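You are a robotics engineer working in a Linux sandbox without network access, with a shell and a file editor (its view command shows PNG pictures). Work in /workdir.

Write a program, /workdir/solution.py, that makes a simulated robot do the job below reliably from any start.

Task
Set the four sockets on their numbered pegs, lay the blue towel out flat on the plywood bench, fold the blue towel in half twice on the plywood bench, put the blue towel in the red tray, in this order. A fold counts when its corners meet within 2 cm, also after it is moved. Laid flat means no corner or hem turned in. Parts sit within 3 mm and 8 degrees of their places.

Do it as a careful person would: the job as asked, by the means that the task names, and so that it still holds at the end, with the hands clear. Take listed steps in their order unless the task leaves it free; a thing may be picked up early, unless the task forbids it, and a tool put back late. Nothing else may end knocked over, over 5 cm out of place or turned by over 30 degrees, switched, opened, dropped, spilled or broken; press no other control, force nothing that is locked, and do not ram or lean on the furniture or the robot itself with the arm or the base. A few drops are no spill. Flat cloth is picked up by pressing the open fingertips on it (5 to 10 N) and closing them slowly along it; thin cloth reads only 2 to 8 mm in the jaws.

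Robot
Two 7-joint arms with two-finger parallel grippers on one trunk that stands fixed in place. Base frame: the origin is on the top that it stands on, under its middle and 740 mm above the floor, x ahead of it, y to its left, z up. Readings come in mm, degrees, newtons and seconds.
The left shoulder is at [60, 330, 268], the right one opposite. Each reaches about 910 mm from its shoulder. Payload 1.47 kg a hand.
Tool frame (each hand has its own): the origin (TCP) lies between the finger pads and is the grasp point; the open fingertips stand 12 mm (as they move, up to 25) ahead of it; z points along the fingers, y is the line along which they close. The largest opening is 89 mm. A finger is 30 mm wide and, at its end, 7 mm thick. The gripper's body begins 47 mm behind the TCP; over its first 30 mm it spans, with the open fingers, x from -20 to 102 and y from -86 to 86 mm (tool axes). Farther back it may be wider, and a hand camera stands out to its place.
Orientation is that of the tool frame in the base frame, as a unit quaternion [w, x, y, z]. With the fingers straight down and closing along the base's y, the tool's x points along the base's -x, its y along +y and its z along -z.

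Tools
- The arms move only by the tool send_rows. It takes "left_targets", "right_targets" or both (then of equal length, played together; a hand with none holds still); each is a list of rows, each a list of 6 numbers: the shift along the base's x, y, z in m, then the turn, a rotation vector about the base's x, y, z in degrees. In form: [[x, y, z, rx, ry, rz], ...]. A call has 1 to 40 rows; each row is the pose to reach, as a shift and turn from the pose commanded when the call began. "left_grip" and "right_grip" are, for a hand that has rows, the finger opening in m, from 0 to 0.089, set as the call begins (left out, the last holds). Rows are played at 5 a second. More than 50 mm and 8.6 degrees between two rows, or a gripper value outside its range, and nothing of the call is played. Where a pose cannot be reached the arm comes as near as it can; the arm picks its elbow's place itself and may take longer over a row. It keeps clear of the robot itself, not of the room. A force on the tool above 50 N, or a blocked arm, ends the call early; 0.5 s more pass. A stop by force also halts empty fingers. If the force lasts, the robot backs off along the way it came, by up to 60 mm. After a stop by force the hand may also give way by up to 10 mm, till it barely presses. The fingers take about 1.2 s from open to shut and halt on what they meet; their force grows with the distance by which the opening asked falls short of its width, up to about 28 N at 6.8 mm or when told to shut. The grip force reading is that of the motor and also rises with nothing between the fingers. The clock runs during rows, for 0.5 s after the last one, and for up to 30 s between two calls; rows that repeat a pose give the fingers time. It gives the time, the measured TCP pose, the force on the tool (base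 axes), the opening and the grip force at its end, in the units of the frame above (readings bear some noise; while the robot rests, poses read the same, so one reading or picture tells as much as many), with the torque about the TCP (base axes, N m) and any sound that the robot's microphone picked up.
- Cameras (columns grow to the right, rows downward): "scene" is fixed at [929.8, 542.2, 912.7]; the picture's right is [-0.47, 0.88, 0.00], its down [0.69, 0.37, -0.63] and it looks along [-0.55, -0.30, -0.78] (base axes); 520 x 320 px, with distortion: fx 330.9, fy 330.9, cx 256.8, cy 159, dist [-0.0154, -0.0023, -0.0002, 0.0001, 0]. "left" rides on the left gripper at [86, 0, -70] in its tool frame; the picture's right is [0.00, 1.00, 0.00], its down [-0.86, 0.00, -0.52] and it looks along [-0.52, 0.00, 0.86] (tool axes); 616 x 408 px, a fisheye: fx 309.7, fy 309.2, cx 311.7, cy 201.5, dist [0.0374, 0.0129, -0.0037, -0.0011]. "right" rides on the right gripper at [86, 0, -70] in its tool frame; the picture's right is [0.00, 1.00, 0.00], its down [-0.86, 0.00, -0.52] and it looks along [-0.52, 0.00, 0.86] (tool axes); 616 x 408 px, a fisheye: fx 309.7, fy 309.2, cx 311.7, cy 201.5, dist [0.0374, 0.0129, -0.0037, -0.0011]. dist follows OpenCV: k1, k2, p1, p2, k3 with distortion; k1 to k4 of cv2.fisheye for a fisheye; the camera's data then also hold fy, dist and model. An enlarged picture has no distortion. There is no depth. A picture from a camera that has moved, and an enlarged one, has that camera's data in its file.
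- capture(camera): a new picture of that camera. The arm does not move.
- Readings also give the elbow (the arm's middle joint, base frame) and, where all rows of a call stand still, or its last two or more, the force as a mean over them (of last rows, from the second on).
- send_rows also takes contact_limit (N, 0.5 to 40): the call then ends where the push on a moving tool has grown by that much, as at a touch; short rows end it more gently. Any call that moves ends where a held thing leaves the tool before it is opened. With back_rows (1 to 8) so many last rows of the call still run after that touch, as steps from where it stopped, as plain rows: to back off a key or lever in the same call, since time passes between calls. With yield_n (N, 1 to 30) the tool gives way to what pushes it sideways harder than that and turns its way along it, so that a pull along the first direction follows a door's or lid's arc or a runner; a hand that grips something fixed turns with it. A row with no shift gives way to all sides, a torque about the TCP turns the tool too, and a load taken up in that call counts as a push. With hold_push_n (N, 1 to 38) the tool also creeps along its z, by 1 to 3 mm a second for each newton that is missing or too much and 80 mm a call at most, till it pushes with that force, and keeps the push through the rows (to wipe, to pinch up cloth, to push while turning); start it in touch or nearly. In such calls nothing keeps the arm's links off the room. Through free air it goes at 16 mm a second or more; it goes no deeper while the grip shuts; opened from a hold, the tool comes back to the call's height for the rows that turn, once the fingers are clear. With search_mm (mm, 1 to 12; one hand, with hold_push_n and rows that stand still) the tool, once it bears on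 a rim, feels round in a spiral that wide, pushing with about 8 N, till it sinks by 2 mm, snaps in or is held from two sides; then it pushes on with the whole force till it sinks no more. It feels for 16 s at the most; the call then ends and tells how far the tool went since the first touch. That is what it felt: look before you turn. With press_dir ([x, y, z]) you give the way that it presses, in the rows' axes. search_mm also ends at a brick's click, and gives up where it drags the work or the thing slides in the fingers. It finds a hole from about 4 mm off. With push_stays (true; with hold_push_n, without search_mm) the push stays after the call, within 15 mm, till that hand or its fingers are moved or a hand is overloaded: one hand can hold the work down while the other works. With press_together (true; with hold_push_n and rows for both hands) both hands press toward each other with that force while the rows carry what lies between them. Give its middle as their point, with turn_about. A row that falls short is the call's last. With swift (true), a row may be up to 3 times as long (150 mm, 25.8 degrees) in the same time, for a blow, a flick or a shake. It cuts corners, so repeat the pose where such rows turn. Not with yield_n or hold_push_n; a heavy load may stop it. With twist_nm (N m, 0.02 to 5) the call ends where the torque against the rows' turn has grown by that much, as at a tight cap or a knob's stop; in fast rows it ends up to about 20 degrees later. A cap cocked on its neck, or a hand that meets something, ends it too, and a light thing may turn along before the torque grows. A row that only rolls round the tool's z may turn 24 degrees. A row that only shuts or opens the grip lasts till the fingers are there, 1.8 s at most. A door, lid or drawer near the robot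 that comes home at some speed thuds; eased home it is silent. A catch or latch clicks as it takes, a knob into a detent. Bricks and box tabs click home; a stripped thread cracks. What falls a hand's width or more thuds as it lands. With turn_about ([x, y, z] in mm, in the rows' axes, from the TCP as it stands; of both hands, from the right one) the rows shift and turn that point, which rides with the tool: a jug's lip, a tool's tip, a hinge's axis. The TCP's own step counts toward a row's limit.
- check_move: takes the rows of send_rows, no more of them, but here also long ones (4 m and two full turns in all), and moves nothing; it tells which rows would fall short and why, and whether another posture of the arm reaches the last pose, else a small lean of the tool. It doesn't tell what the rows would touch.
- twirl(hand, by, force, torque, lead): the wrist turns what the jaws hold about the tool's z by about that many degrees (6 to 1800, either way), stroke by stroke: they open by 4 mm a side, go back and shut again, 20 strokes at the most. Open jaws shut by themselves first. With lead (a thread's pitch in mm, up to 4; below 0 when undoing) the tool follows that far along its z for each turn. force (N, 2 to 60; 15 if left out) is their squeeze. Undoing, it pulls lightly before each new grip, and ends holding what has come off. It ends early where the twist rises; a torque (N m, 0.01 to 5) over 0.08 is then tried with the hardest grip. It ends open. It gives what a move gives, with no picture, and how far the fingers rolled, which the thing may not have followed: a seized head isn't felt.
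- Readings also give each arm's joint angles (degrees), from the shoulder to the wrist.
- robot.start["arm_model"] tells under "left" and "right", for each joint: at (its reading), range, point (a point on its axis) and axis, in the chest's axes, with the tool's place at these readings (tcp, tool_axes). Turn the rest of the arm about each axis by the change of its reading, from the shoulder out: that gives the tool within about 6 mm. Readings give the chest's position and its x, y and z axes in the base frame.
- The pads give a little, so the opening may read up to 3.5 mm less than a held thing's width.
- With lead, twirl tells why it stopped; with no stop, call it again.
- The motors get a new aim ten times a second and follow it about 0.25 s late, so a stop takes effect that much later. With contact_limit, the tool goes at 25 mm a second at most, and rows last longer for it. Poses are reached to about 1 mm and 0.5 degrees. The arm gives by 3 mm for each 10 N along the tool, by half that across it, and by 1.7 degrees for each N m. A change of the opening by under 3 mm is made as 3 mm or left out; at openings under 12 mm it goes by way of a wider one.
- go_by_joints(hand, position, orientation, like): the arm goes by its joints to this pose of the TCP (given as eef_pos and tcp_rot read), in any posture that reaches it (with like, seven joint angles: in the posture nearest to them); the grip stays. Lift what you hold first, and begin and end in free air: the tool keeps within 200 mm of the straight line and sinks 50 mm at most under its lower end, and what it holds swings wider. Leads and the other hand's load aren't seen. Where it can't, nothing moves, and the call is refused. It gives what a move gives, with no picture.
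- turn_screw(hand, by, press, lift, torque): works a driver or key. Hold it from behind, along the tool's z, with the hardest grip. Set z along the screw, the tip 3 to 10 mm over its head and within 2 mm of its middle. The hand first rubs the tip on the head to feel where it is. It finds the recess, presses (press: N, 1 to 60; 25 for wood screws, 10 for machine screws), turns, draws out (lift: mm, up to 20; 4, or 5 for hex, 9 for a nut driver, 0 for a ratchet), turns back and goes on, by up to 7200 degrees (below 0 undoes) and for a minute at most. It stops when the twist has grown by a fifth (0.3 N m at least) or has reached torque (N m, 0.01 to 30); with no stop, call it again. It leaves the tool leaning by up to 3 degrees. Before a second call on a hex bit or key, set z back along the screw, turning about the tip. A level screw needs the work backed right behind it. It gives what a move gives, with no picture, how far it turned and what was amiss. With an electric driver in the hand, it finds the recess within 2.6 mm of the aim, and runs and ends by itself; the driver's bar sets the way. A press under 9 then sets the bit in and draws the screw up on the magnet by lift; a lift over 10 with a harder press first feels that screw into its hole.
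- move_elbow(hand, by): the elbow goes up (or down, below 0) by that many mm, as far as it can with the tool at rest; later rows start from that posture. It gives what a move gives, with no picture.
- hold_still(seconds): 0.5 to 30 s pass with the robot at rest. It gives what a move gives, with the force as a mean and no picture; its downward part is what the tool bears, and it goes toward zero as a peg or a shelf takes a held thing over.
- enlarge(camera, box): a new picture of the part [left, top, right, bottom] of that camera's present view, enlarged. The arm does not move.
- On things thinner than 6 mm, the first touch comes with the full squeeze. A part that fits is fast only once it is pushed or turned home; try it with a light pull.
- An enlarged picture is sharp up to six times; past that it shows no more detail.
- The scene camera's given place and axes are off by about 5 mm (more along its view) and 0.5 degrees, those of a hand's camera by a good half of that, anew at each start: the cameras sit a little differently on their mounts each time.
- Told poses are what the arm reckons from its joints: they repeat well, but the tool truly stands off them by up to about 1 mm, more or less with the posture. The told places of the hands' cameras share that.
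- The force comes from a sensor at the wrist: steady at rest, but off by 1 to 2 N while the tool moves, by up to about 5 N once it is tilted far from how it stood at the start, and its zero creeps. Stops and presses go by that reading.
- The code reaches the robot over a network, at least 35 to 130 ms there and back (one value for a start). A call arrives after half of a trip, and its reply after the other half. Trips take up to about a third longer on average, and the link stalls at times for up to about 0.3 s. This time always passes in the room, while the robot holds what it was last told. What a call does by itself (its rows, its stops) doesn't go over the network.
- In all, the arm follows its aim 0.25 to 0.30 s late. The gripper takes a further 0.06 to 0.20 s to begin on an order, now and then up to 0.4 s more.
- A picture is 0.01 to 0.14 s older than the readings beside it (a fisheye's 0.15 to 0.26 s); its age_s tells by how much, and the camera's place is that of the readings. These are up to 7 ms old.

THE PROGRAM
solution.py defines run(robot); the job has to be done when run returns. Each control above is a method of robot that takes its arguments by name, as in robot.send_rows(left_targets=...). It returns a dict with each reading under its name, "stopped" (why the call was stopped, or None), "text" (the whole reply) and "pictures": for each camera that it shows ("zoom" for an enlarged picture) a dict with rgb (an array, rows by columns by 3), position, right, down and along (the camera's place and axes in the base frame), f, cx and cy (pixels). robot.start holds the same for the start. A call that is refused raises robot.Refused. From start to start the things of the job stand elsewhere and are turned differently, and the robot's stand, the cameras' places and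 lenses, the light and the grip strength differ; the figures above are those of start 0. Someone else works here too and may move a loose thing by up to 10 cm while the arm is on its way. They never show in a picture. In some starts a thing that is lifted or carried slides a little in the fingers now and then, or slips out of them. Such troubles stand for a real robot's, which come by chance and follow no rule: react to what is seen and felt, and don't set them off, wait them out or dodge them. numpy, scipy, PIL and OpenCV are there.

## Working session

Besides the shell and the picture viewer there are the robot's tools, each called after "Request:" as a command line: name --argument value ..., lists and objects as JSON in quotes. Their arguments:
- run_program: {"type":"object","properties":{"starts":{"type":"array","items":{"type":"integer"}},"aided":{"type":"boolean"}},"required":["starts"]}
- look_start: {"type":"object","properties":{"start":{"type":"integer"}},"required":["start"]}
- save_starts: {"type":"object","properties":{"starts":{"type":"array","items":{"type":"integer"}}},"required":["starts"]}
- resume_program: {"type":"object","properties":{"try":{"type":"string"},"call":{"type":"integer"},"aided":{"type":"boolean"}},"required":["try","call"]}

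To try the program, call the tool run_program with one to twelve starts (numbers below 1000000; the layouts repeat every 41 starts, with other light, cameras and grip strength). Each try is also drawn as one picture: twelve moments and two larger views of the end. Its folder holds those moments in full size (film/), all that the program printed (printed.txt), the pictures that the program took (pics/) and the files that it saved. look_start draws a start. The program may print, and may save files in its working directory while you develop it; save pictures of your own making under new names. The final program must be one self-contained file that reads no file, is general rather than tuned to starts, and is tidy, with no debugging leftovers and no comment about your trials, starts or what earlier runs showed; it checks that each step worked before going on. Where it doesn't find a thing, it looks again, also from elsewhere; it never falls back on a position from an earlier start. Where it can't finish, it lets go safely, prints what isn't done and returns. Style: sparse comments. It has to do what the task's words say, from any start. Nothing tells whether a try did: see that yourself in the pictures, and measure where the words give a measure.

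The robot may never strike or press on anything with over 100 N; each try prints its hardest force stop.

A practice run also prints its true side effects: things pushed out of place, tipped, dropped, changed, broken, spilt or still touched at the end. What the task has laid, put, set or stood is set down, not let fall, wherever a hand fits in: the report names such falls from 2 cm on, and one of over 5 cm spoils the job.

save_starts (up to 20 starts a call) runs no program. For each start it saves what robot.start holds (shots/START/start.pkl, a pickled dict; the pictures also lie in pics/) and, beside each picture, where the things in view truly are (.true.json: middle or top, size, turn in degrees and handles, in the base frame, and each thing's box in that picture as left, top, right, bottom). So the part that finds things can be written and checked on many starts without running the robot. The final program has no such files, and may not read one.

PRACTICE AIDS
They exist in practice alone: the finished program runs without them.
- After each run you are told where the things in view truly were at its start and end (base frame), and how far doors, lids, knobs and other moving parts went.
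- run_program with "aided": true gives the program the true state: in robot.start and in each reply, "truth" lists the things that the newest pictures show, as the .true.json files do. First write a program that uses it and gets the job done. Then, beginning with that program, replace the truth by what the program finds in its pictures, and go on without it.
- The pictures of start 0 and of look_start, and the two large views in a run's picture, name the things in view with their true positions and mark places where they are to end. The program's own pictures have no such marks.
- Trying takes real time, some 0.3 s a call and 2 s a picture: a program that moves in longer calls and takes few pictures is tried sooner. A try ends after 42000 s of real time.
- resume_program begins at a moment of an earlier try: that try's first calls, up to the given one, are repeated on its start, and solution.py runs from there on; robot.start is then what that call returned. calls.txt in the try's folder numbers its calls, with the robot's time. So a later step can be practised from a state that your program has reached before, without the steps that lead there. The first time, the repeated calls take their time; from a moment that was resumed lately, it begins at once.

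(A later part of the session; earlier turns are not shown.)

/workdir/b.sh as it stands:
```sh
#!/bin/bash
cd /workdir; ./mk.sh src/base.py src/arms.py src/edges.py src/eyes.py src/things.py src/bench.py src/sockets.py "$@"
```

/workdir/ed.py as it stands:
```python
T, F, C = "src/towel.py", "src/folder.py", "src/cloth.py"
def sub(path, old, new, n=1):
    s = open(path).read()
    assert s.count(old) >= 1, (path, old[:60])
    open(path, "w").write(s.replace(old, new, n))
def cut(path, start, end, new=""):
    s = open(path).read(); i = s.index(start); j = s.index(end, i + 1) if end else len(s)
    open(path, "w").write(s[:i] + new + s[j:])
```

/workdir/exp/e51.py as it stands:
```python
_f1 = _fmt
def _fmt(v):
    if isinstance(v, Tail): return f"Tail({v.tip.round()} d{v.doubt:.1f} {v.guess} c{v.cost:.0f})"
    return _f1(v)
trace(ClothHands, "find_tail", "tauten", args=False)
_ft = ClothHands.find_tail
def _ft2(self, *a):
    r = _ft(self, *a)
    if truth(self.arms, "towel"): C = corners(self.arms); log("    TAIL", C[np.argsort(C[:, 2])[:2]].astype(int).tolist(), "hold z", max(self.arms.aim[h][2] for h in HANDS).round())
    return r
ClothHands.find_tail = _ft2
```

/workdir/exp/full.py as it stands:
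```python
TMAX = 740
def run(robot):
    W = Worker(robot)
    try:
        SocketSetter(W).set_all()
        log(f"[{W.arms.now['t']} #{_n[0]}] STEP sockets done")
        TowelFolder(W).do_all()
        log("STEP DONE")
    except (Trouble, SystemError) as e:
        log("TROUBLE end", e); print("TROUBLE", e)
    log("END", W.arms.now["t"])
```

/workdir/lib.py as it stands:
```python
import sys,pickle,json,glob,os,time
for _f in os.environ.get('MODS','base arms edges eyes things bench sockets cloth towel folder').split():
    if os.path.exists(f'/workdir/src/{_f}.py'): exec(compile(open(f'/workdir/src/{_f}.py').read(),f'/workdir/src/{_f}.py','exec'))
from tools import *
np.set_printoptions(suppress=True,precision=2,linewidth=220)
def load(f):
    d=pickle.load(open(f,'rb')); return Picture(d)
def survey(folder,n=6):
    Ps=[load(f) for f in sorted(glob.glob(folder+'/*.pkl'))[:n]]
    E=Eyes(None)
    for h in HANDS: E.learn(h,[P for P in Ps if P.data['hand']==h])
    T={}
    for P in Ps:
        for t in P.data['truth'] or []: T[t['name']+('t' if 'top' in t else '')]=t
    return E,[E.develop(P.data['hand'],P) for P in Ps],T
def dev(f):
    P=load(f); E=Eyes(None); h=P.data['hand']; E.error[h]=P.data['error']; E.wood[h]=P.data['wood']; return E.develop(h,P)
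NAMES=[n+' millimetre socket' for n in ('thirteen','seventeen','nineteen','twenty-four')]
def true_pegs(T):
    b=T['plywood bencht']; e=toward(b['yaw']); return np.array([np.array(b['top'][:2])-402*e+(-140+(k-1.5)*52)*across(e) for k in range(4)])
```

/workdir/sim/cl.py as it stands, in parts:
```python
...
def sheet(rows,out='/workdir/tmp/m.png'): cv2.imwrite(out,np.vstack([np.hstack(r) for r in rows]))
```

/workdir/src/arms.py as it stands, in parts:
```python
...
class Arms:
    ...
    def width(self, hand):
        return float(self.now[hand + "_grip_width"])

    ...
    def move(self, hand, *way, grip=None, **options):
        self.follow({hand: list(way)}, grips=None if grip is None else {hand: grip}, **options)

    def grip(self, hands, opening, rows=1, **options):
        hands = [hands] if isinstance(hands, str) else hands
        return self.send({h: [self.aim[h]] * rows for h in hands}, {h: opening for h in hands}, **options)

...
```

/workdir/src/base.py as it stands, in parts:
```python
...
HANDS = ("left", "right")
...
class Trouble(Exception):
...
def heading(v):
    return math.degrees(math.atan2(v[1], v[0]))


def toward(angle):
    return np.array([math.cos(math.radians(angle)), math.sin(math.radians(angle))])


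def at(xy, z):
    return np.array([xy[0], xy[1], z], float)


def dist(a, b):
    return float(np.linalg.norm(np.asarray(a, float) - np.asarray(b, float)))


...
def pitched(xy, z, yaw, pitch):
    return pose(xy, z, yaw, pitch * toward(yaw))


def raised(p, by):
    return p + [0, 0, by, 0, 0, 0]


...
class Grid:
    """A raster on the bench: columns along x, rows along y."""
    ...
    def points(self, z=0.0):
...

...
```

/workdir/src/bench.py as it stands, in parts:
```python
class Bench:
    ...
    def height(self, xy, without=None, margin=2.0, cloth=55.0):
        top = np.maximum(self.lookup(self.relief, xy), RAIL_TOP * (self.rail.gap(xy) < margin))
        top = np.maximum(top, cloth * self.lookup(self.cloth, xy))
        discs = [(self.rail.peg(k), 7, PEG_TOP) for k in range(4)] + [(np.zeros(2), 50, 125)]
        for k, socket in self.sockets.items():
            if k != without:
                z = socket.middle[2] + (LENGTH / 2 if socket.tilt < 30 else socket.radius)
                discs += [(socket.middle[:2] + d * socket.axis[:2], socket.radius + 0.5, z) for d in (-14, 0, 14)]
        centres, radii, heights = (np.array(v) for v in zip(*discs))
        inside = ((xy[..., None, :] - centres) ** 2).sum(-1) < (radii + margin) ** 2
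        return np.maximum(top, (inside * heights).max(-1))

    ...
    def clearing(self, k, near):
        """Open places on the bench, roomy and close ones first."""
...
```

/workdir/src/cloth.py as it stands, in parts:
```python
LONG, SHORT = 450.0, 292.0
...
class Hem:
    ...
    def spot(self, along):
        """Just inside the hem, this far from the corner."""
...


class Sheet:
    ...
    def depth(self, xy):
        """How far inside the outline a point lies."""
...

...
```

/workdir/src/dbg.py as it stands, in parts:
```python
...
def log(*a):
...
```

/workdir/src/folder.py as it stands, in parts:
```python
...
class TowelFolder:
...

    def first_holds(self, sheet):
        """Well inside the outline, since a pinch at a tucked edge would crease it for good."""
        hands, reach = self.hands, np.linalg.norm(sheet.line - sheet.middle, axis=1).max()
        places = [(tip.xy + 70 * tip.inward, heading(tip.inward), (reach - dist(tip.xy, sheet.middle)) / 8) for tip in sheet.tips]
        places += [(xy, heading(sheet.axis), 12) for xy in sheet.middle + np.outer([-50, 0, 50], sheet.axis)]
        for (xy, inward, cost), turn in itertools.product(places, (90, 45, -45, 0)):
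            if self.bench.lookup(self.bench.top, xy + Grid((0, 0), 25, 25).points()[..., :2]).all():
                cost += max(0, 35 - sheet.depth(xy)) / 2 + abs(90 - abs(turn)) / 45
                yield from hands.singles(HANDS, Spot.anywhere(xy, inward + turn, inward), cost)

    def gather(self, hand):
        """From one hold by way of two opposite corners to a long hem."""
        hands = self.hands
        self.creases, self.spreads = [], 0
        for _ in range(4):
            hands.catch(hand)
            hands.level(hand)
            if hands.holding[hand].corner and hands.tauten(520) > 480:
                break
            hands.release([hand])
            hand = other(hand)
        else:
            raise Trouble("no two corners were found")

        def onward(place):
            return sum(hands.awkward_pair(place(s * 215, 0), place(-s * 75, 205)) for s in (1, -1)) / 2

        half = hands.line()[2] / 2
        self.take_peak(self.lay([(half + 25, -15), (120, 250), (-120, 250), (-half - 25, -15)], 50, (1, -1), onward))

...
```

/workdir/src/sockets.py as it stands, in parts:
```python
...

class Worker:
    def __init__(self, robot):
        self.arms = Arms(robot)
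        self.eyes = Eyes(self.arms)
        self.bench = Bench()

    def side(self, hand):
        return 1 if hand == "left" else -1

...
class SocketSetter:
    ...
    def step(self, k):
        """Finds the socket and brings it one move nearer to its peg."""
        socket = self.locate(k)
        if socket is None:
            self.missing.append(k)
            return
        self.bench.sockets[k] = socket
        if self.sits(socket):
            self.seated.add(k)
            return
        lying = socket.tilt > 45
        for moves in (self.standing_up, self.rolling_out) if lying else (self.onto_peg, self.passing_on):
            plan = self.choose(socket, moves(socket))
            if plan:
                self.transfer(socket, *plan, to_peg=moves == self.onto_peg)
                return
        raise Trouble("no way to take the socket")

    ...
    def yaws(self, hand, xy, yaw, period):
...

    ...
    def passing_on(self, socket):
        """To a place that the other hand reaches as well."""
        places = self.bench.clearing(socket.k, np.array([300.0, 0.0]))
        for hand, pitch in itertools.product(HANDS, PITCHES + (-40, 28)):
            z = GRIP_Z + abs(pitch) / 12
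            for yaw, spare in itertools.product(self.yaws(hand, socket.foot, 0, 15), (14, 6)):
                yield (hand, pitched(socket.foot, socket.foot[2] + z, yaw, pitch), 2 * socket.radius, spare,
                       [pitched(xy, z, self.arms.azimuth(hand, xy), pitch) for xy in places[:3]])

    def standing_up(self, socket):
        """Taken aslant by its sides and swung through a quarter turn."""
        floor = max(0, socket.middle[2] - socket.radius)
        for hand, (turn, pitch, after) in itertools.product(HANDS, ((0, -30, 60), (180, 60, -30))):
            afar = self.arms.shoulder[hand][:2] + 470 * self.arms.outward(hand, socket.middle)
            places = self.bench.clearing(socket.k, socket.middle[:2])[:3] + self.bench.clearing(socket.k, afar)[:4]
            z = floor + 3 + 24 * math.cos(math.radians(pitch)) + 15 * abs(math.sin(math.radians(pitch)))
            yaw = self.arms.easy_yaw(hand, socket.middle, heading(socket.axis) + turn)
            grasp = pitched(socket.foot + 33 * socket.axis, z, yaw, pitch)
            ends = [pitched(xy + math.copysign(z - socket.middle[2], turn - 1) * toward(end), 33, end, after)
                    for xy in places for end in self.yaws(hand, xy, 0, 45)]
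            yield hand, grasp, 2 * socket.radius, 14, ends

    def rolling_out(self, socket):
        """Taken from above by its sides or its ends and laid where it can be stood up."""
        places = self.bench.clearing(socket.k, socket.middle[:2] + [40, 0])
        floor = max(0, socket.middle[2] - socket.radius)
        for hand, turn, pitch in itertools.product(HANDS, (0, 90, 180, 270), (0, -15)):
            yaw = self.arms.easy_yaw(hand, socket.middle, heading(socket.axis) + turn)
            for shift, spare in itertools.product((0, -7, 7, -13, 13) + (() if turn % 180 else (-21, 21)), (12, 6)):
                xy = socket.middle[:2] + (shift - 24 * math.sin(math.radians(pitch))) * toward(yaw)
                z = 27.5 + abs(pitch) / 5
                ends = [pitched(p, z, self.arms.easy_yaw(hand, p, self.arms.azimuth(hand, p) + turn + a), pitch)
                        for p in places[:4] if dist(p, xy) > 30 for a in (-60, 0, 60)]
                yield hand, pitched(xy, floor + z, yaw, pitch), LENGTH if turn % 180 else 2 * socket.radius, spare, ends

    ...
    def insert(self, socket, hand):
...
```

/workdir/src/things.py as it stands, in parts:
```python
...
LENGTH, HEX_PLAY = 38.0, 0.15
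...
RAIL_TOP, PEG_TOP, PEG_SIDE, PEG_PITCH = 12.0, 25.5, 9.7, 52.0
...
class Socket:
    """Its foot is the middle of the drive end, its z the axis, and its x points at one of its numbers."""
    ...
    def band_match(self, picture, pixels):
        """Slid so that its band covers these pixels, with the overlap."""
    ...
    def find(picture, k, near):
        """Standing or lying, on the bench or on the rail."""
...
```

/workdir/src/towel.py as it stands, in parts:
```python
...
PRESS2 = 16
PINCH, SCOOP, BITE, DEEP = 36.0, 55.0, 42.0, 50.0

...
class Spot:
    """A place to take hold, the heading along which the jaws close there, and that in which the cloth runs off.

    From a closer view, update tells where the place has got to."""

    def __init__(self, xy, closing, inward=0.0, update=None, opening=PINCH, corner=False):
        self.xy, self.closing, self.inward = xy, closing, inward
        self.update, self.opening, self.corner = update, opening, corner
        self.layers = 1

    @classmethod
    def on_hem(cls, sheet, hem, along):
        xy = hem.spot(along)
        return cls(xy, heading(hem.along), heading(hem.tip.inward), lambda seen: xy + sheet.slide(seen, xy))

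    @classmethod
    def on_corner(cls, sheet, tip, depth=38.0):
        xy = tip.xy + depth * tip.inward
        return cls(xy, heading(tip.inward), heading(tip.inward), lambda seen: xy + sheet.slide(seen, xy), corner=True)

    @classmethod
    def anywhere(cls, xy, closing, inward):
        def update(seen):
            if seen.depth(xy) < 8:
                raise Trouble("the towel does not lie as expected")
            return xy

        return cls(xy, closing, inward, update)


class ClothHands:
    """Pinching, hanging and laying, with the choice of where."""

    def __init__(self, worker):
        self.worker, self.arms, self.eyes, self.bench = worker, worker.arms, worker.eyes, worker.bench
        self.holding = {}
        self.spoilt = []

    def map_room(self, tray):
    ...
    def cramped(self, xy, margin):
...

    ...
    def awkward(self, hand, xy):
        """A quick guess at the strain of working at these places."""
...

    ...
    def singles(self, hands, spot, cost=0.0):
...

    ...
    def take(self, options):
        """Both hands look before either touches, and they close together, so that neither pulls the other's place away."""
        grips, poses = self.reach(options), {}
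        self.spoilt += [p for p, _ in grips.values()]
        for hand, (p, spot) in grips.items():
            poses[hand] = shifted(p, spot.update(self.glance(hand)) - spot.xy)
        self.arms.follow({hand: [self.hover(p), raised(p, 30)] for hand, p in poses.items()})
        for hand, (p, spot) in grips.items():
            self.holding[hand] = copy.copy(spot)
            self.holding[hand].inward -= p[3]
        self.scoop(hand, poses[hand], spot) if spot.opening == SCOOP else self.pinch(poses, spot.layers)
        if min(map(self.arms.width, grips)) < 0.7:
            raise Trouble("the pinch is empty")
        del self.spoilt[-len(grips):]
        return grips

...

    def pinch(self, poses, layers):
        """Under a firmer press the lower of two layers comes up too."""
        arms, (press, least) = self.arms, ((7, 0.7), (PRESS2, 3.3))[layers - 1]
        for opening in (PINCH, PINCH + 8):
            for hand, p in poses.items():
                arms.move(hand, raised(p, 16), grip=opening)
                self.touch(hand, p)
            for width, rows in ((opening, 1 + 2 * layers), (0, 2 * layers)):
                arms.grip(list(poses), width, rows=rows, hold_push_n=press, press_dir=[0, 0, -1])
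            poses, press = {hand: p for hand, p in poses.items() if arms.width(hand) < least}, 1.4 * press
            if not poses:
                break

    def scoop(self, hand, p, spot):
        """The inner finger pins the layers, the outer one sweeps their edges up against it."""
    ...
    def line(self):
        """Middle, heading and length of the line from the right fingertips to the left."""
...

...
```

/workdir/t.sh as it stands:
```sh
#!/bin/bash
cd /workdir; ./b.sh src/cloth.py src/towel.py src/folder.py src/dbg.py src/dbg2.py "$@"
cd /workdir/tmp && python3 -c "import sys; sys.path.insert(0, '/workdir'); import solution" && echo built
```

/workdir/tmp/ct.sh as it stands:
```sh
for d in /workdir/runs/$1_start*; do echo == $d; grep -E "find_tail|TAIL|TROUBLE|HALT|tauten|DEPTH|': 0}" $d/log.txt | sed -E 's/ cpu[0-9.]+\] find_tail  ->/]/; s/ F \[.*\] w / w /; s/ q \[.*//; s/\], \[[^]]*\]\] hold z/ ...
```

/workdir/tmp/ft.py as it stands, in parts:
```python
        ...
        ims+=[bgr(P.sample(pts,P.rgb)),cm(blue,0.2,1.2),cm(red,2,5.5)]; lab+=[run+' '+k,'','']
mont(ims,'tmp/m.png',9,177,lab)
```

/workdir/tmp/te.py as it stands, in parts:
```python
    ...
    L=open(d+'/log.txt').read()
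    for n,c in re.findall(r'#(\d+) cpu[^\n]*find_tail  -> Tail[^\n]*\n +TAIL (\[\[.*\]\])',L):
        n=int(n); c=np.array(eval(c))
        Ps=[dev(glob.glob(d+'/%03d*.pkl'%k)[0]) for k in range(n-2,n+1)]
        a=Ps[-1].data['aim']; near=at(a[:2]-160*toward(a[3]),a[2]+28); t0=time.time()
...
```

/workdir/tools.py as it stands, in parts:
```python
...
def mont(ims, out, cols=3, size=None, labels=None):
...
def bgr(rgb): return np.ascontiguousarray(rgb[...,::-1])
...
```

```bash
cd /workdir && grep -E "find \(2|S2|TROUBLE" runs/081_start17/log.txt | sed -E 's/ q \[.*//; s/ +/ /g; s/HALT stopped in row.*changed/TOUCH/; s/ cpu[0-9.]+//' | cut -c1-200 | head -20; sed -n '/^class Socket/,/^class Rail/p' src/things.py | sed -n '/def band_match/,$p'
```

```text
[29.5 #8] find (2, [ 92.6 -218.6]) -> S2([ 84. -221.3 -0.6] tilt 0.2 yaw 64.4)
[29.5 #8] locate (2) -> S2([ 84. -221.3 -0.6] tilt 0.2 yaw 64.4)
[29.5 #8] choose (S2([ 84. -221.3 -0.6] tilt 0.2 yaw 64.4), generator) -> (right, [ 84. -221.3 38.2 79.4 -6.3 -33.4], 27.83, 14, [ 263.8 -301.8 50.8 15.1 -32.8 -8.9])
[103.8 #17] find (2, [ 263.4 -302.6]) -> None
[108.2 #18] find (2, [ 263.4 -302.6]) -> None
[114.7 #19] find (2, [ 263.4 -302.6]) -> None
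[124.8 #21] find (2, [ 318. -235.6]) -> None
[128.9 #22] find (2, [ 318. -235.6]) -> None
[134.3 #23] find (2, [ 318. -235.6]) -> None
[153.4 #28] find (2, [ 313.6 -249.8]) -> None
[188.6 #37] find (2, [ 316.3 -239.1]) -> None
[205.5 #38] find (2, [ 316.3 -239.1]) -> None
[221.5 #39] find (2, [ 316.3 -239.1]) -> None
[264.4 #45] find (2, [ 263.4 -302.6]) -> None
[271.1 #46] find (2, [ 263.4 -302.6]) -> None
[276.8 #47] find (2, [ 263.4 -302.6]) -> None
[293.9 #49] find (2, [ 310.3 -241. ]) -> None
[310.6 #50] find (2, [ 310.3 -241. ]) -> None
[328.2 #51] find (2, [ 310.3 -241. ]) -> None
[354.1 #56] find (2, [ 305.1 -255.9]) -> None
    def band_match(self, picture, pixels):
        """Slid so that its band covers these pixels, with the overlap."""
        socket = self
        for _ in range(3):
            wall = socket.wall(picture, np.linspace(-1, 1, 15), BAND)
            rim = picture.project(np.r_[wall[:, 0], wall[::-1, 1]]).astype(np.float32)
            moments = cv2.moments(rim)
            if moments["m00"] < 1:
                return socket, 0.0
            middle = np.array([moments["m10"], moments["m01"]]) / moments["m00"]
            seen, drawn = picture.on_plane([pixels.mean(0), middle], wall[4:11, :, 2].mean())
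            socket = Socket(self.k, socket.foot + seen - drawn, self.rot)
        canvas = cv2.fillPoly(np.zeros((picture.h, picture.w), np.uint8), [rim.round().astype(np.int32)], 1)
        both = canvas[pixels[:, 1], pixels[:, 0]].sum()
        return socket, float(both / (canvas.sum() + len(pixels) - both))

    def refined(self, picture, spans, shift, turn):
        """Fitted to its band, flanks and rim, with a mark from 0 to 1; shift and turn say how far it may stray."""
        dye = picture.light @ DYES[self.k]
        grey = 60 * np.log(picture.rgb.astype(np.float32).mean(2) + 20)
        front, side, extent = self.facing(picture)

        def ring(angles, z, sense):
            out = np.cos(angles)[:, None] * front + np.sin(angles)[:, None] * side
            return self.radius * out + z * self.axis, np.cross(self.axis, out), sense * np.tile(self.axis, (len(out), 1))

        def flanks(heights):
            out = np.repeat([math.cos(extent) * front + s * math.sin(extent) * side for s in (1, -1)], len(heights), 0)
            return self.radius * out + np.tile(heights, 2)[:, None] * self.axis, np.tile(self.axis, (len(out), 1)), -out

        arc = np.linspace(-0.8, 0.8, 15) * extent
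        beyond = (picture.pos - self.foot) @ self.axis > LENGTH + 10
        rim = np.linspace(0, 2 * math.pi, 37)[1:] if beyond else arc
        groups = [(dye, True, *ring(arc, BAND[0], 1)), (dye, True, *ring(arc, BAND[1], -1)),
                  (dye, True, *flanks(np.linspace(BAND[0] + 1.5, BAND[1] - 1.5, 5))),
                  (grey, False, *flanks(np.linspace(18, 36, 5))), (grey, False, *ring(rim, LENGTH, -1))]

        def posed(state):
            pivot = self.foot + 10 * self.axis
            return self.carried(Rotation.from_rotvec(state[3:], degrees=True), pivot, pivot + state[:3])

        def edges(state, _):
            socket = posed(state)
            spin = (socket.rot * self.rot.inv()).as_matrix().T
            return [(*g[:2], socket.foot + g[2] @ spin, *g[3:]) for g in groups]

        state, shares = align(picture, edges, np.zeros(6), np.r_[shift, turn], spans)
        return posed(state), float(np.dot(shares, [2, 2, 1, 1, 2]) / 8)

    def fitted(self, picture, spans, shift, turn):
        socket, mark = self.refined(picture, spans, shift, turn)
        socket, number = socket.spun(picture)
        return socket, float(0.8 * mark + 0.2 * np.clip(number / 0.4, 0, 1))

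    @staticmethod
    def find(picture, k, near):
        """Standing or lying, on the bench or on the rail."""
        patches = [m for m in marks(picture, k, 12) if m[1] > 25 and dist(m[0], near) < 70]
        best, mark = None, 0.6
        for place, _, pixels in sorted(patches, key=lambda m: -m[1])[:2]:
            standing = [Socket(k, at(place, z)).band_match(picture, pixels) for z in (0, RAIL_TOP)]
            lying = [Socket(k, at(place, z + RADII[k]), Rotation.from_euler("ZY", [a, 90], degrees=True))
                     for a in range(0, 360, 10) for z in (0, RAIL_TOP)] if standing[0][1] < 0.85 else []
            guesses = standing + [socket.band_match(picture, pixels) for socket in lying]
            for guess, overlap in sorted(guesses, key=lambda g: -g[1])[:8]:
                if overlap > 0.4 and mark < 0.9:
                    slack = ((5, 5, 0.5), (0.5, 0.5, 0.01)) if guess.tilt < 45 else ((5, 5, 0.3), (0.6, 0.6, 10))
                    socket, score = guess.fitted(picture, (3, 1.5, 0.8), *slack)
                    if score > mark:
                        best, mark = socket, score
        return best

    def spun(self, picture):
        """Turned about its axis to match the number on its side and the hexagon, with the number's contrast."""
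        grey = cv2.GaussianBlur(np.log(picture.rgb.astype(np.float32) + 20), (0, 0), 0.8)
        front, side, _ = self.facing(picture)
        angles = np.radians(np.arange(-55, 55.1, 0.5))[:, None, None]

        def radial(turn=0.0):
            return np.cos(angles + turn) * front + np.sin(angles + turn) * side

        def on_number(spots):
            spots = np.asarray(spots, float)[..., None]
            return picture.sample(self.foot + (self.radius + 0.3) * radial() + spots[:, 0] * radial(math.pi / 2)
                                  + (NUMBER_AT + spots[:, 1]) * self.axis, grey)

        frame, _, inward = outline(square((0, 0), 1, 0), 8, 0.1)
        frame, inward = frame[:, :2] * NUMBER_SIZE, inward[:, :2]
        margin = on_number(frame + 0.4 * inward)
        digits = on_number(list(itertools.product(np.linspace(-3.4, 3.4, 25), np.linspace(-2.2, 2.2, 9))))
        border = np.minimum(np.abs(margin - on_number(frame - 0.4 * inward)).max(2), 0.25).mean(1)
        number = digits[..., 1].std(1) - 2 * margin[..., 1].std(1) + 2 * border

        hexagon = 0
        if (picture.pos - self.foot) @ self.axis > LENGTH + 10:
            flats = []
            for turn in np.radians(np.arange(0, 360, 30)):
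                line = self.foot + LENGTH * self.axis + radial(turn + math.pi / 2) * (
                    SIZES[self.k] * np.r_[-0.26:-0.14:4j, 0.14:0.26:4j])[:, None]
                inner, outer = (picture.sample(line + radial(turn) * (SIZES[self.k] / 2 + HEX_PLAY + d), grey)
                                for d in (-0.25, 0.25))
                flats.append(np.minimum(np.abs(outer - inner).max(2), 0.3).mean(1))
            hexagon = np.maximum(np.mean(flats[::2], 0), np.mean(flats[1::2], 0))
        best = int(np.argmax(ndimage.gaussian_filter1d(number + hexagon, 2)))
        x = radial()[best, 0]
        return Socket(self.k, self.foot, Rotation.from_matrix(np.c_[x, np.cross(self.axis, x), self.axis])), number[best]
```

```bash
cd /workdir && grep -A16 "#8.*choose" runs/081_start17/log.txt | sed -E 's/ q \[.*//; s/ +/ /g; s/HALT stopped in row.*changed/TOUCH/; s/ cpu[0-9.]+//' | cut -c1-230; cat > tmp/sk.py <<'E'
import sys; sys.path.insert(0,'/workdir')
from lib import *
run,sel=sys.argv[2].split(':'); d='runs/'+run.replace('_','_start'); ims=[];lab=[]
for k in sel.split(','):
    P=dev(glob.glob(d+'/%03d*.pkl'%int(k))[0]); ims.append(bgr(P.rgb)); lab.append(k)
    if len(sys.argv)>3: print(k,[t['middle'] for t in P.data['truth'] or [] if sys.argv[3] in t['name']])
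mont(ims,'tmp/m.png',int(sys.argv[1]),1500//int(sys.argv[1]),lab)
E
python3 tmp/sk.py 5 081_17:9,10,21,22,23,28,37,38,39,56 nineteen
```

```text
[29.5 #8] choose (S2([ 84. -221.3 -0.6] tilt 0.2 yaw 64.4), generator) -> (right, [ 84. -221.3 38.2 79.4 -6.3 -33.4], 27.83, 14, [ 263.8 -301.8 50.8 15.1 -32.8 -8.9])
 {'right': 41.832} r t 31.8 [ 84.2 -221.2 67.9] [ 79. -6. -33.] F [ 0.2 -0.3 0.1] w 41.7 0.0
 {'contact_limit': 8} r t 33.7 [ 84.1 -221.2 38.4] [ 79. -6. -33.] F [0.3 0.2 0.2] w 41.7 0.1
 {'right': 0} r t 35.2 [ 84. -221.3 38.4] [ 79. -6. -33.] F [0.2 0.1 0.4] w 27.7 27.0
 HALT stopped in row 16 (right hand): the held thing left the tool; the commanded pose is now the measured one r t 39.2 [ 263.4 -302.6 91. ] [ 15. -33. -9.] F [0. 0.2 0.3] w 0.0 8.6
 {'right': 35.832} r t 40.9 [ 263.4 -302.3 90.9] [ 15. -33. -9.] F [-0.1 0.2 0.4] w 36.1 0.0
 {'right': 39.0} r t 46.7 [ 369.2 -130.9 115. ] [33. 0. 0.] F [0.1 0.2 0.1] w 38.9 0.0
[46.7 #9] look_from ([ 369.2 -131. ], 115, [ 315.8 -301.7], 39.00) -> right
[47.8 #10] find (1, [ 369.2 -131. ]) -> S1([ 368. -133.9 0.4] tilt 0.2 yaw -6.1)
[47.8 #10] locate (1) -> S1([ 368. -133.9 0.4] tilt 0.2 yaw -6.1)
[47.8 #10] choose (S1([ 368. -133.9 0.4] tilt 0.2 yaw -6.1), generator) -> (right, [ 368. -133.9 36.4 23.9 0. 0. ], 24.85, 14, [ 315.8 -301.7 48. 30.1 0. 0. ])
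 {'right': 38.85} r t 50.2 [ 368. -134.3 66.5] [24. 0. 0.] F [-0.1 0. 0.2] w 38.9 0.1
 {'contact_limit': 8} r t 52.1 [ 368. -134. 36.3] [24. 0. 0.] F [ 0.2 -0.1 0.2] w 38.9 0.0
 {'right': 0} r t 53.6 [ 367.8 -134. 36.3] [24. 0. 0.] F [0. 0.1 0.1] w 24.9 27.6
 HALT stopped in row 5 (right hand): the held thing left the tool; the commanded pose is now the measured one r t 54.9 [ 348.9 -195.9 84.7] [26. 0. 0.] F [ 0.2 -0.2 0.1] w 0.0 17.2
 {'right': 32.85} r t 56.4 [ 348.7 -196.3 84.7] [26. 0. 0.] F [ 0. -0.2 0.4] w 32.8 0.0
 {'right': 49.0} r t 60.0 [ 270.2 -128.7 114.8] [44. 0. 0.] F [-0.2 -0.1 0.5] w 48.7 0.0Traceback (most recent call last):
  File "/workdir/tmp/sk.py", line 6, in <module>
    if len(sys.argv)>3: print(k,[t['middle'] for t in P.data['truth'] or [] if sys.argv[3] in t['name']])
                                 ~^^^^^^^^^^
KeyError: 'middle'
```

View /workdir/tmp/m.png

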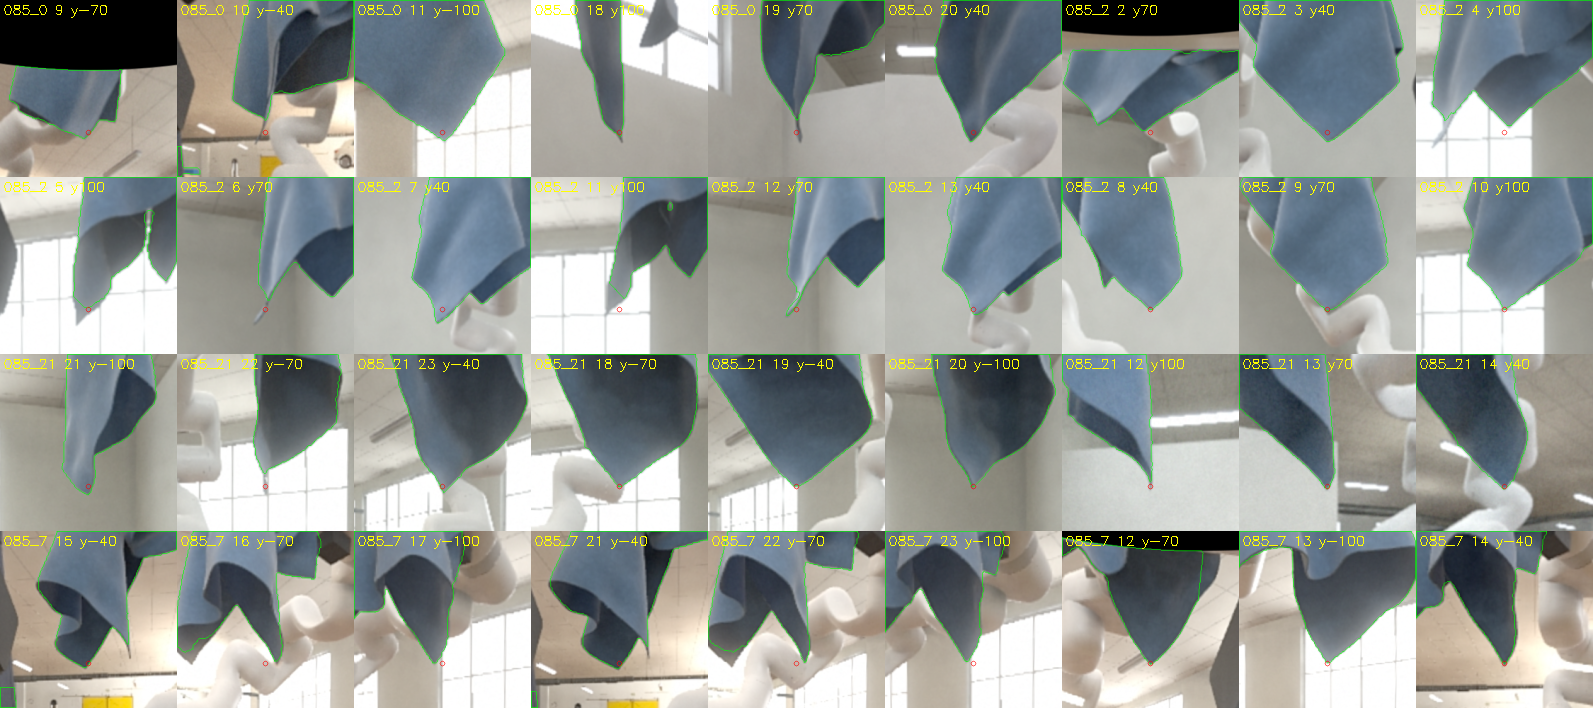

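```bash
cd /workdir && sed -i "s/t\['middle'\] for t/(t.get('middle'),t.get('size'),t.get('yaw')) for t/" tmp/sk.py; python3 tmp/sk.py 4 081_17:21,22,23,28,37,38,39,56 nineteen | head -3
```

```text
21 [(None, [28.0, 28.0, 38.0], -121.0)]
22 [(None, [28.0, 28.0, 38.0], -121.0)]
23 [(None, [28.0, 28.0, 38.0], -121.0)]
```

View /workdir/tmp/m.png

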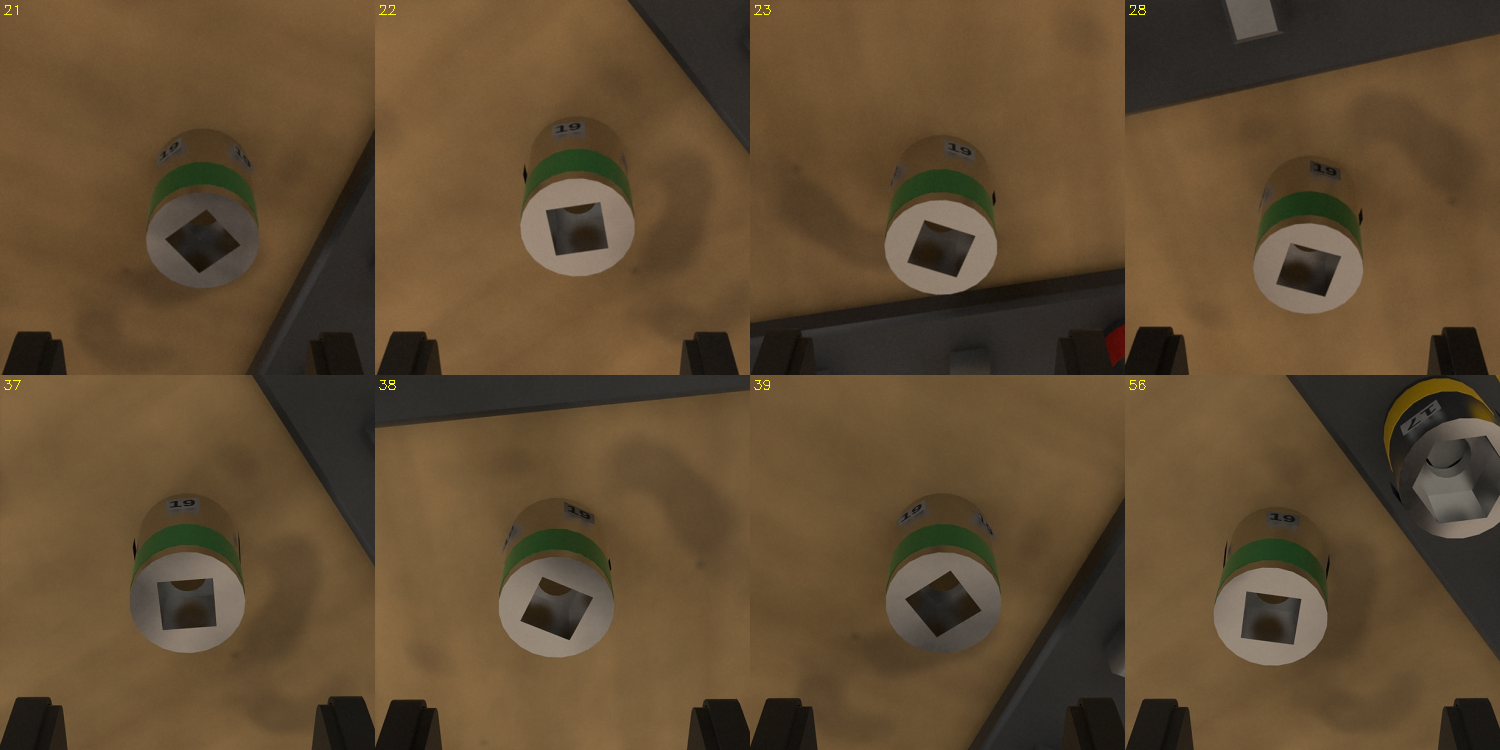

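```bash
cd /workdir && sed -n '/^class Socket/,/def facing/p' src/things.py | head -16; python3 - <<'E'
from ed import *
sub("src/things.py", '''"""Standing or lying, on the bench or on the rail."""''', '''"""Standing, lying or upside down, on the bench or on the rail."""''')
sub("src/things.py", '''                     for a in range(0, 360, 10) for z in (0, RAIL_TOP)] if standing[0][1] < 0.85 else []
            guesses = standing + [socket.band_match(picture, pixels) for socket in lying]
''', '''                     for a in range(0, 360, 10) for z in (0, RAIL_TOP)] if standing[0][1] < 0.85 else []
            upturned = [Socket(k, at(place, z + LENGTH), Rotation.from_euler("X", math.pi)) for z in (0, RAIL_TOP)]
            guesses = standing + [socket.band_match(picture, pixels) for socket in lying + upturned]
''')
sub("src/things.py", "if guess.tilt < 45 else ((5, 5, 0.3)", "if abs(guess.axis[2]) > 0.7 else ((5, 5, 0.3)")
sub("src/bench.py", "(LENGTH / 2 if socket.tilt < 30 else socket.radius)", "(LENGTH / 2 if abs(socket.axis[2]) > 0.85 else socket.radius)")
sub("src/sockets.py", '''        lying = socket.tilt > 45
        for moves in (self.standing_up, self.rolling_out) if lying else (self.onto_peg, self.passing_on):
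''', '''        by_tilt = (self.onto_peg, self.passing_on), (self.standing_up, self.rolling_out), (self.laying_down, self.passing_on)
        for moves in by_tilt[round(socket.tilt / 90)]:
''')
sub("src/sockets.py", '''                yield (hand, pitched(socket.foot, socket.foot[2] + z, yaw, pitch), 2 * socket.radius, spare,
''', '''                yield (hand, pitched(socket.foot, socket.middle[2] - LENGTH / 2 + z, yaw, pitch), 2 * socket.radius, spare,
''')
sub("src/sockets.py", '''            z = floor + 3 + 24 * math.cos(math.radians(pitch)) + 15 * abs(math.sin(math.radians(pitch)))
''', '''            z = floor + skimming(pitch)
''')
sub("src/sockets.py", '''    def rolling_out(self, socket):''', '''    def laying_down(self, socket):
        """The reverse of standing up, for a socket that is upside down."""
        places = self.bench.clearing(socket.k, socket.middle[:2])[:2] + self.bench.clearing(socket.k, np.array([350.0, 0.0]))[:3]
        for hand, (pitch, after) in itertools.product(HANDS, ((60, -30), (-30, 60))):
            aside = math.copysign(skimming(after) - socket.radius, -pitch)
            ends = [pitched(xy, skimming(after), end, after) for xy in places for end in self.yaws(hand, xy, 0, 45)]
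            for yaw in self.yaws(hand, socket.middle, 0, 20):
                grasp = pitched(socket.middle[:2] + aside * toward(yaw), socket.middle[2] + 14, yaw, pitch)
                yield hand, grasp, 2 * socket.radius, 14, ends

    def rolling_out(self, socket):''')
sub("src/sockets.py", '''class Worker:''', '''def skimming(pitch):
    """The height at which pitched fingers just clear the bench."""
    return 3 + 24 * math.cos(math.radians(pitch)) + 15 * abs(math.sin(math.radians(pitch)))


class Worker:''')
E
cat > tmp/x.py <<'E'
import sys,re; sys.path.insert(0,'/workdir')
from lib import *
for d in sorted(glob.glob('runs/081_*')):
    out=[]
    for n,k,xy,r in re.findall(r'#(\d+) cpu[^\n]*find \((\d), \[([^\]]*)\]\) -> (.*)',open(d+'/log.txt').read()):
        P=dev(glob.glob(d+'/%03d*.pkl'%int(n))[0]); s=Socket.find(P,int(k),np.array(xy.split(),float))
        old=None if r=='None' else round(float(r.split('tilt')[1].split()[0])/90); new=s and round(s.tilt/90)
        if old!=new: out.append((n,old,new,s and s.foot.round().tolist()))
    print(d,out)
E
python3 tmp/x.py
```

```text
class Socket:
    """Its foot is the middle of the drive end, its z the axis, and its x points at one of its numbers."""

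    def __init__(self, k, foot, rot=None):
        self.k, self.radius = k, RADII[k] * 0.994
        self.foot = np.array(foot, float)
        self.rot = Rotation.identity() if rot is None else rot
        self.axis = self.rot.apply(UP)
        self.middle = self.foot + LENGTH / 2 * self.axis
        self.tilt = math.degrees(math.acos(np.clip(self.axis[2], -1, 1)))

    def yaw(self):
        return heading(self.rot.apply([1, 0, 0]))

    def carried(self, turn, old, new):
        return Socket(self.k, new + turn.apply(self.foot - old), turn * self.rot)
runs/081_start0 []
runs/081_start1 []
runs/081_start12 []
runs/081_start13 []
runs/081_start17 [('21', None, 2, [318.0, -240.0, 38.0]), ('22', None, 2, [318.0, -240.0, 38.0]), ('23', None, 2, [318.0, -239.0, 38.0]), ('28', None, 2, [318.0, -240.0, 38.0]), ('37', None, 2, [319.0, -241.0, 38.0]), ('38', None, 2, [318.0, -241.0, 38.0]), ('39', None, 2, [319.0, -240.0, 38.0]), ('49', None, 2, [310.0, -246.0, 38.0]), ('50', None, 2, [309.0, -247.0, 38.0]), ('51', None, 2, [311.0, -246.0, 38.0]), ('56', None, 2, [311.0, -247.0, 38.0]), ('57', None, 2, [310.0, -247.0, 38.0]), ('58', None, 2, [311.0, -246.0, 38.0]), ('67', None, 2, [311.0, -247.0, 38.0]), ('68', None, 2, [309.0, -247.0, 38.0]), ('69', None, 2, [311.0, -246.0, 38.0])]
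runs/081_start2 []
runs/081_start21 []
runs/081_start26 []
runs/081_start3 []
runs/081_start38 []
runs/081_start6 []
runs/081_start7 []
```

```bash
cd /workdir && python3 - <<'E'
from ed import *
sub(T, "PINCH, SCOOP, BITE, DEEP = 36.0, 55.0, 42.0, 50.0", "PINCH, PLUCK, SCOOP, BITE, DEEP = 36.0, 50.0, 55.0, 42.0, 50.0")
cut(T, "    @classmethod\n    def anywhere", "class ClothHands", '''    @classmethod
    def anywhere(cls, xy, closing):
        def update(seen):
            if seen.depth(xy) < 8:
                raise Trouble("the towel does not lie as expected")
            return xy

        return cls(xy, closing, closing, update, PLUCK)


''')
sub(T, '''        self.scoop(hand, poses[hand], spot) if spot.opening == SCOOP else self.pinch(poses, spot.layers)
''', '''        if spot.opening == SCOOP:
            self.scoop(hand, poses[hand], spot)
        elif spot.opening == PINCH or not self.pluck(hand, poses[hand]):
            self.pinch(poses, spot.layers)
''')
sub(T, '''    def pinch(self, poses, layers):''', '''    def pluck(self, hand, p):
        """Takes a fold that stands up. Tells whether there was one."""
        self.arms.move(hand, raised(p, 22))
        self.arms.grip(hand, 0)
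        return self.arms.width(hand) > 0.7

    def pinch(self, poses, layers):''')
cut(F, "    def first_holds(", "    def gather(", '''    def first_holds(self, sheet):
        """Well inside the outline, since a pinch at a tucked edge would crease it for good."""
        hands, middle = self.hands, sheet.line.mean(0)
        radius = np.clip(250 * (sheet.area / LONG / SHORT - 0.3), 0, 130)
        places = [(max(0, 45 - sheet.depth(xy)) / 2 + abs(dist(xy, middle) - radius) / 10
                   + min(hands.awkward(hand, xy) for hand in HANDS) / 4 + hands.cramped(xy, 60), xy)
                  for xy in Grid(middle, 160, 16).points()[..., :2].reshape(-1, 2) if sheet.depth(xy) > 12]
        for (cost, xy), turn in itertools.product(sorted(places, key=lambda p: p[0])[:12], (0, 45, -45, 90)):
            yield from hands.singles(HANDS, Spot.anywhere(xy, heading(sheet.axis) + turn), cost + abs(turn) / 90)

''')
sub("exp/full.py", "TMAX = 740", "TMAX = 520")
E
./t.sh exp/e30.py exp/e51.py exp/full.py; cat sum.py
```

```text
built
import sys,re,glob
# sum.py run-prefix : one line per run of the steps and looks
for d in sorted(sum((glob.glob(f'runs/{a}*') for a in sys.argv[1:]),[])):
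    out=[]; L=open(d+'/log.txt').read().split('\n')
    for i,l in enumerate(L):
        m=re.search(r'#(\d+)\] LOOK Sheet\(area ([\d.]+).*misfit \[(\d+), (\d+), (\d+)\]',l)
        if m:
            g=re.search(r'\]\] ([\d.]+) ([\d.]+) 01.*\[(.*)\]',L[i+1]); mis=min(map(int,m.groups()[2:]))
            gs=[int(x) for x in g.group(3).split(',')] if g else []
            out.append(f"#{m.group(1)}:{float(m.group(2)):.0f}%"+(f"/m{mis}" if mis<30 else "")+(f"/g{[x for x in gs if x<70]}".replace(' ','') if mis<22 and any(x<70 for x in gs) else ""))
        elif 'STEP' in l:
            s=l.split('STEP ')[1]
            if not out or out[-1]!=s: out.append(s if 'sockets' not in s else 'S@'+l[1:].split('.')[0])
        elif 'TROUBLE' in l: out.append('!'+l.split('TROUBLE')[1].split(':',1)[-1].strip().replace('the towel','T')[:48]+'!')
        elif l.startswith('END'): out.append(l)
    print(d[5:], ' '.join(out)); print()
```

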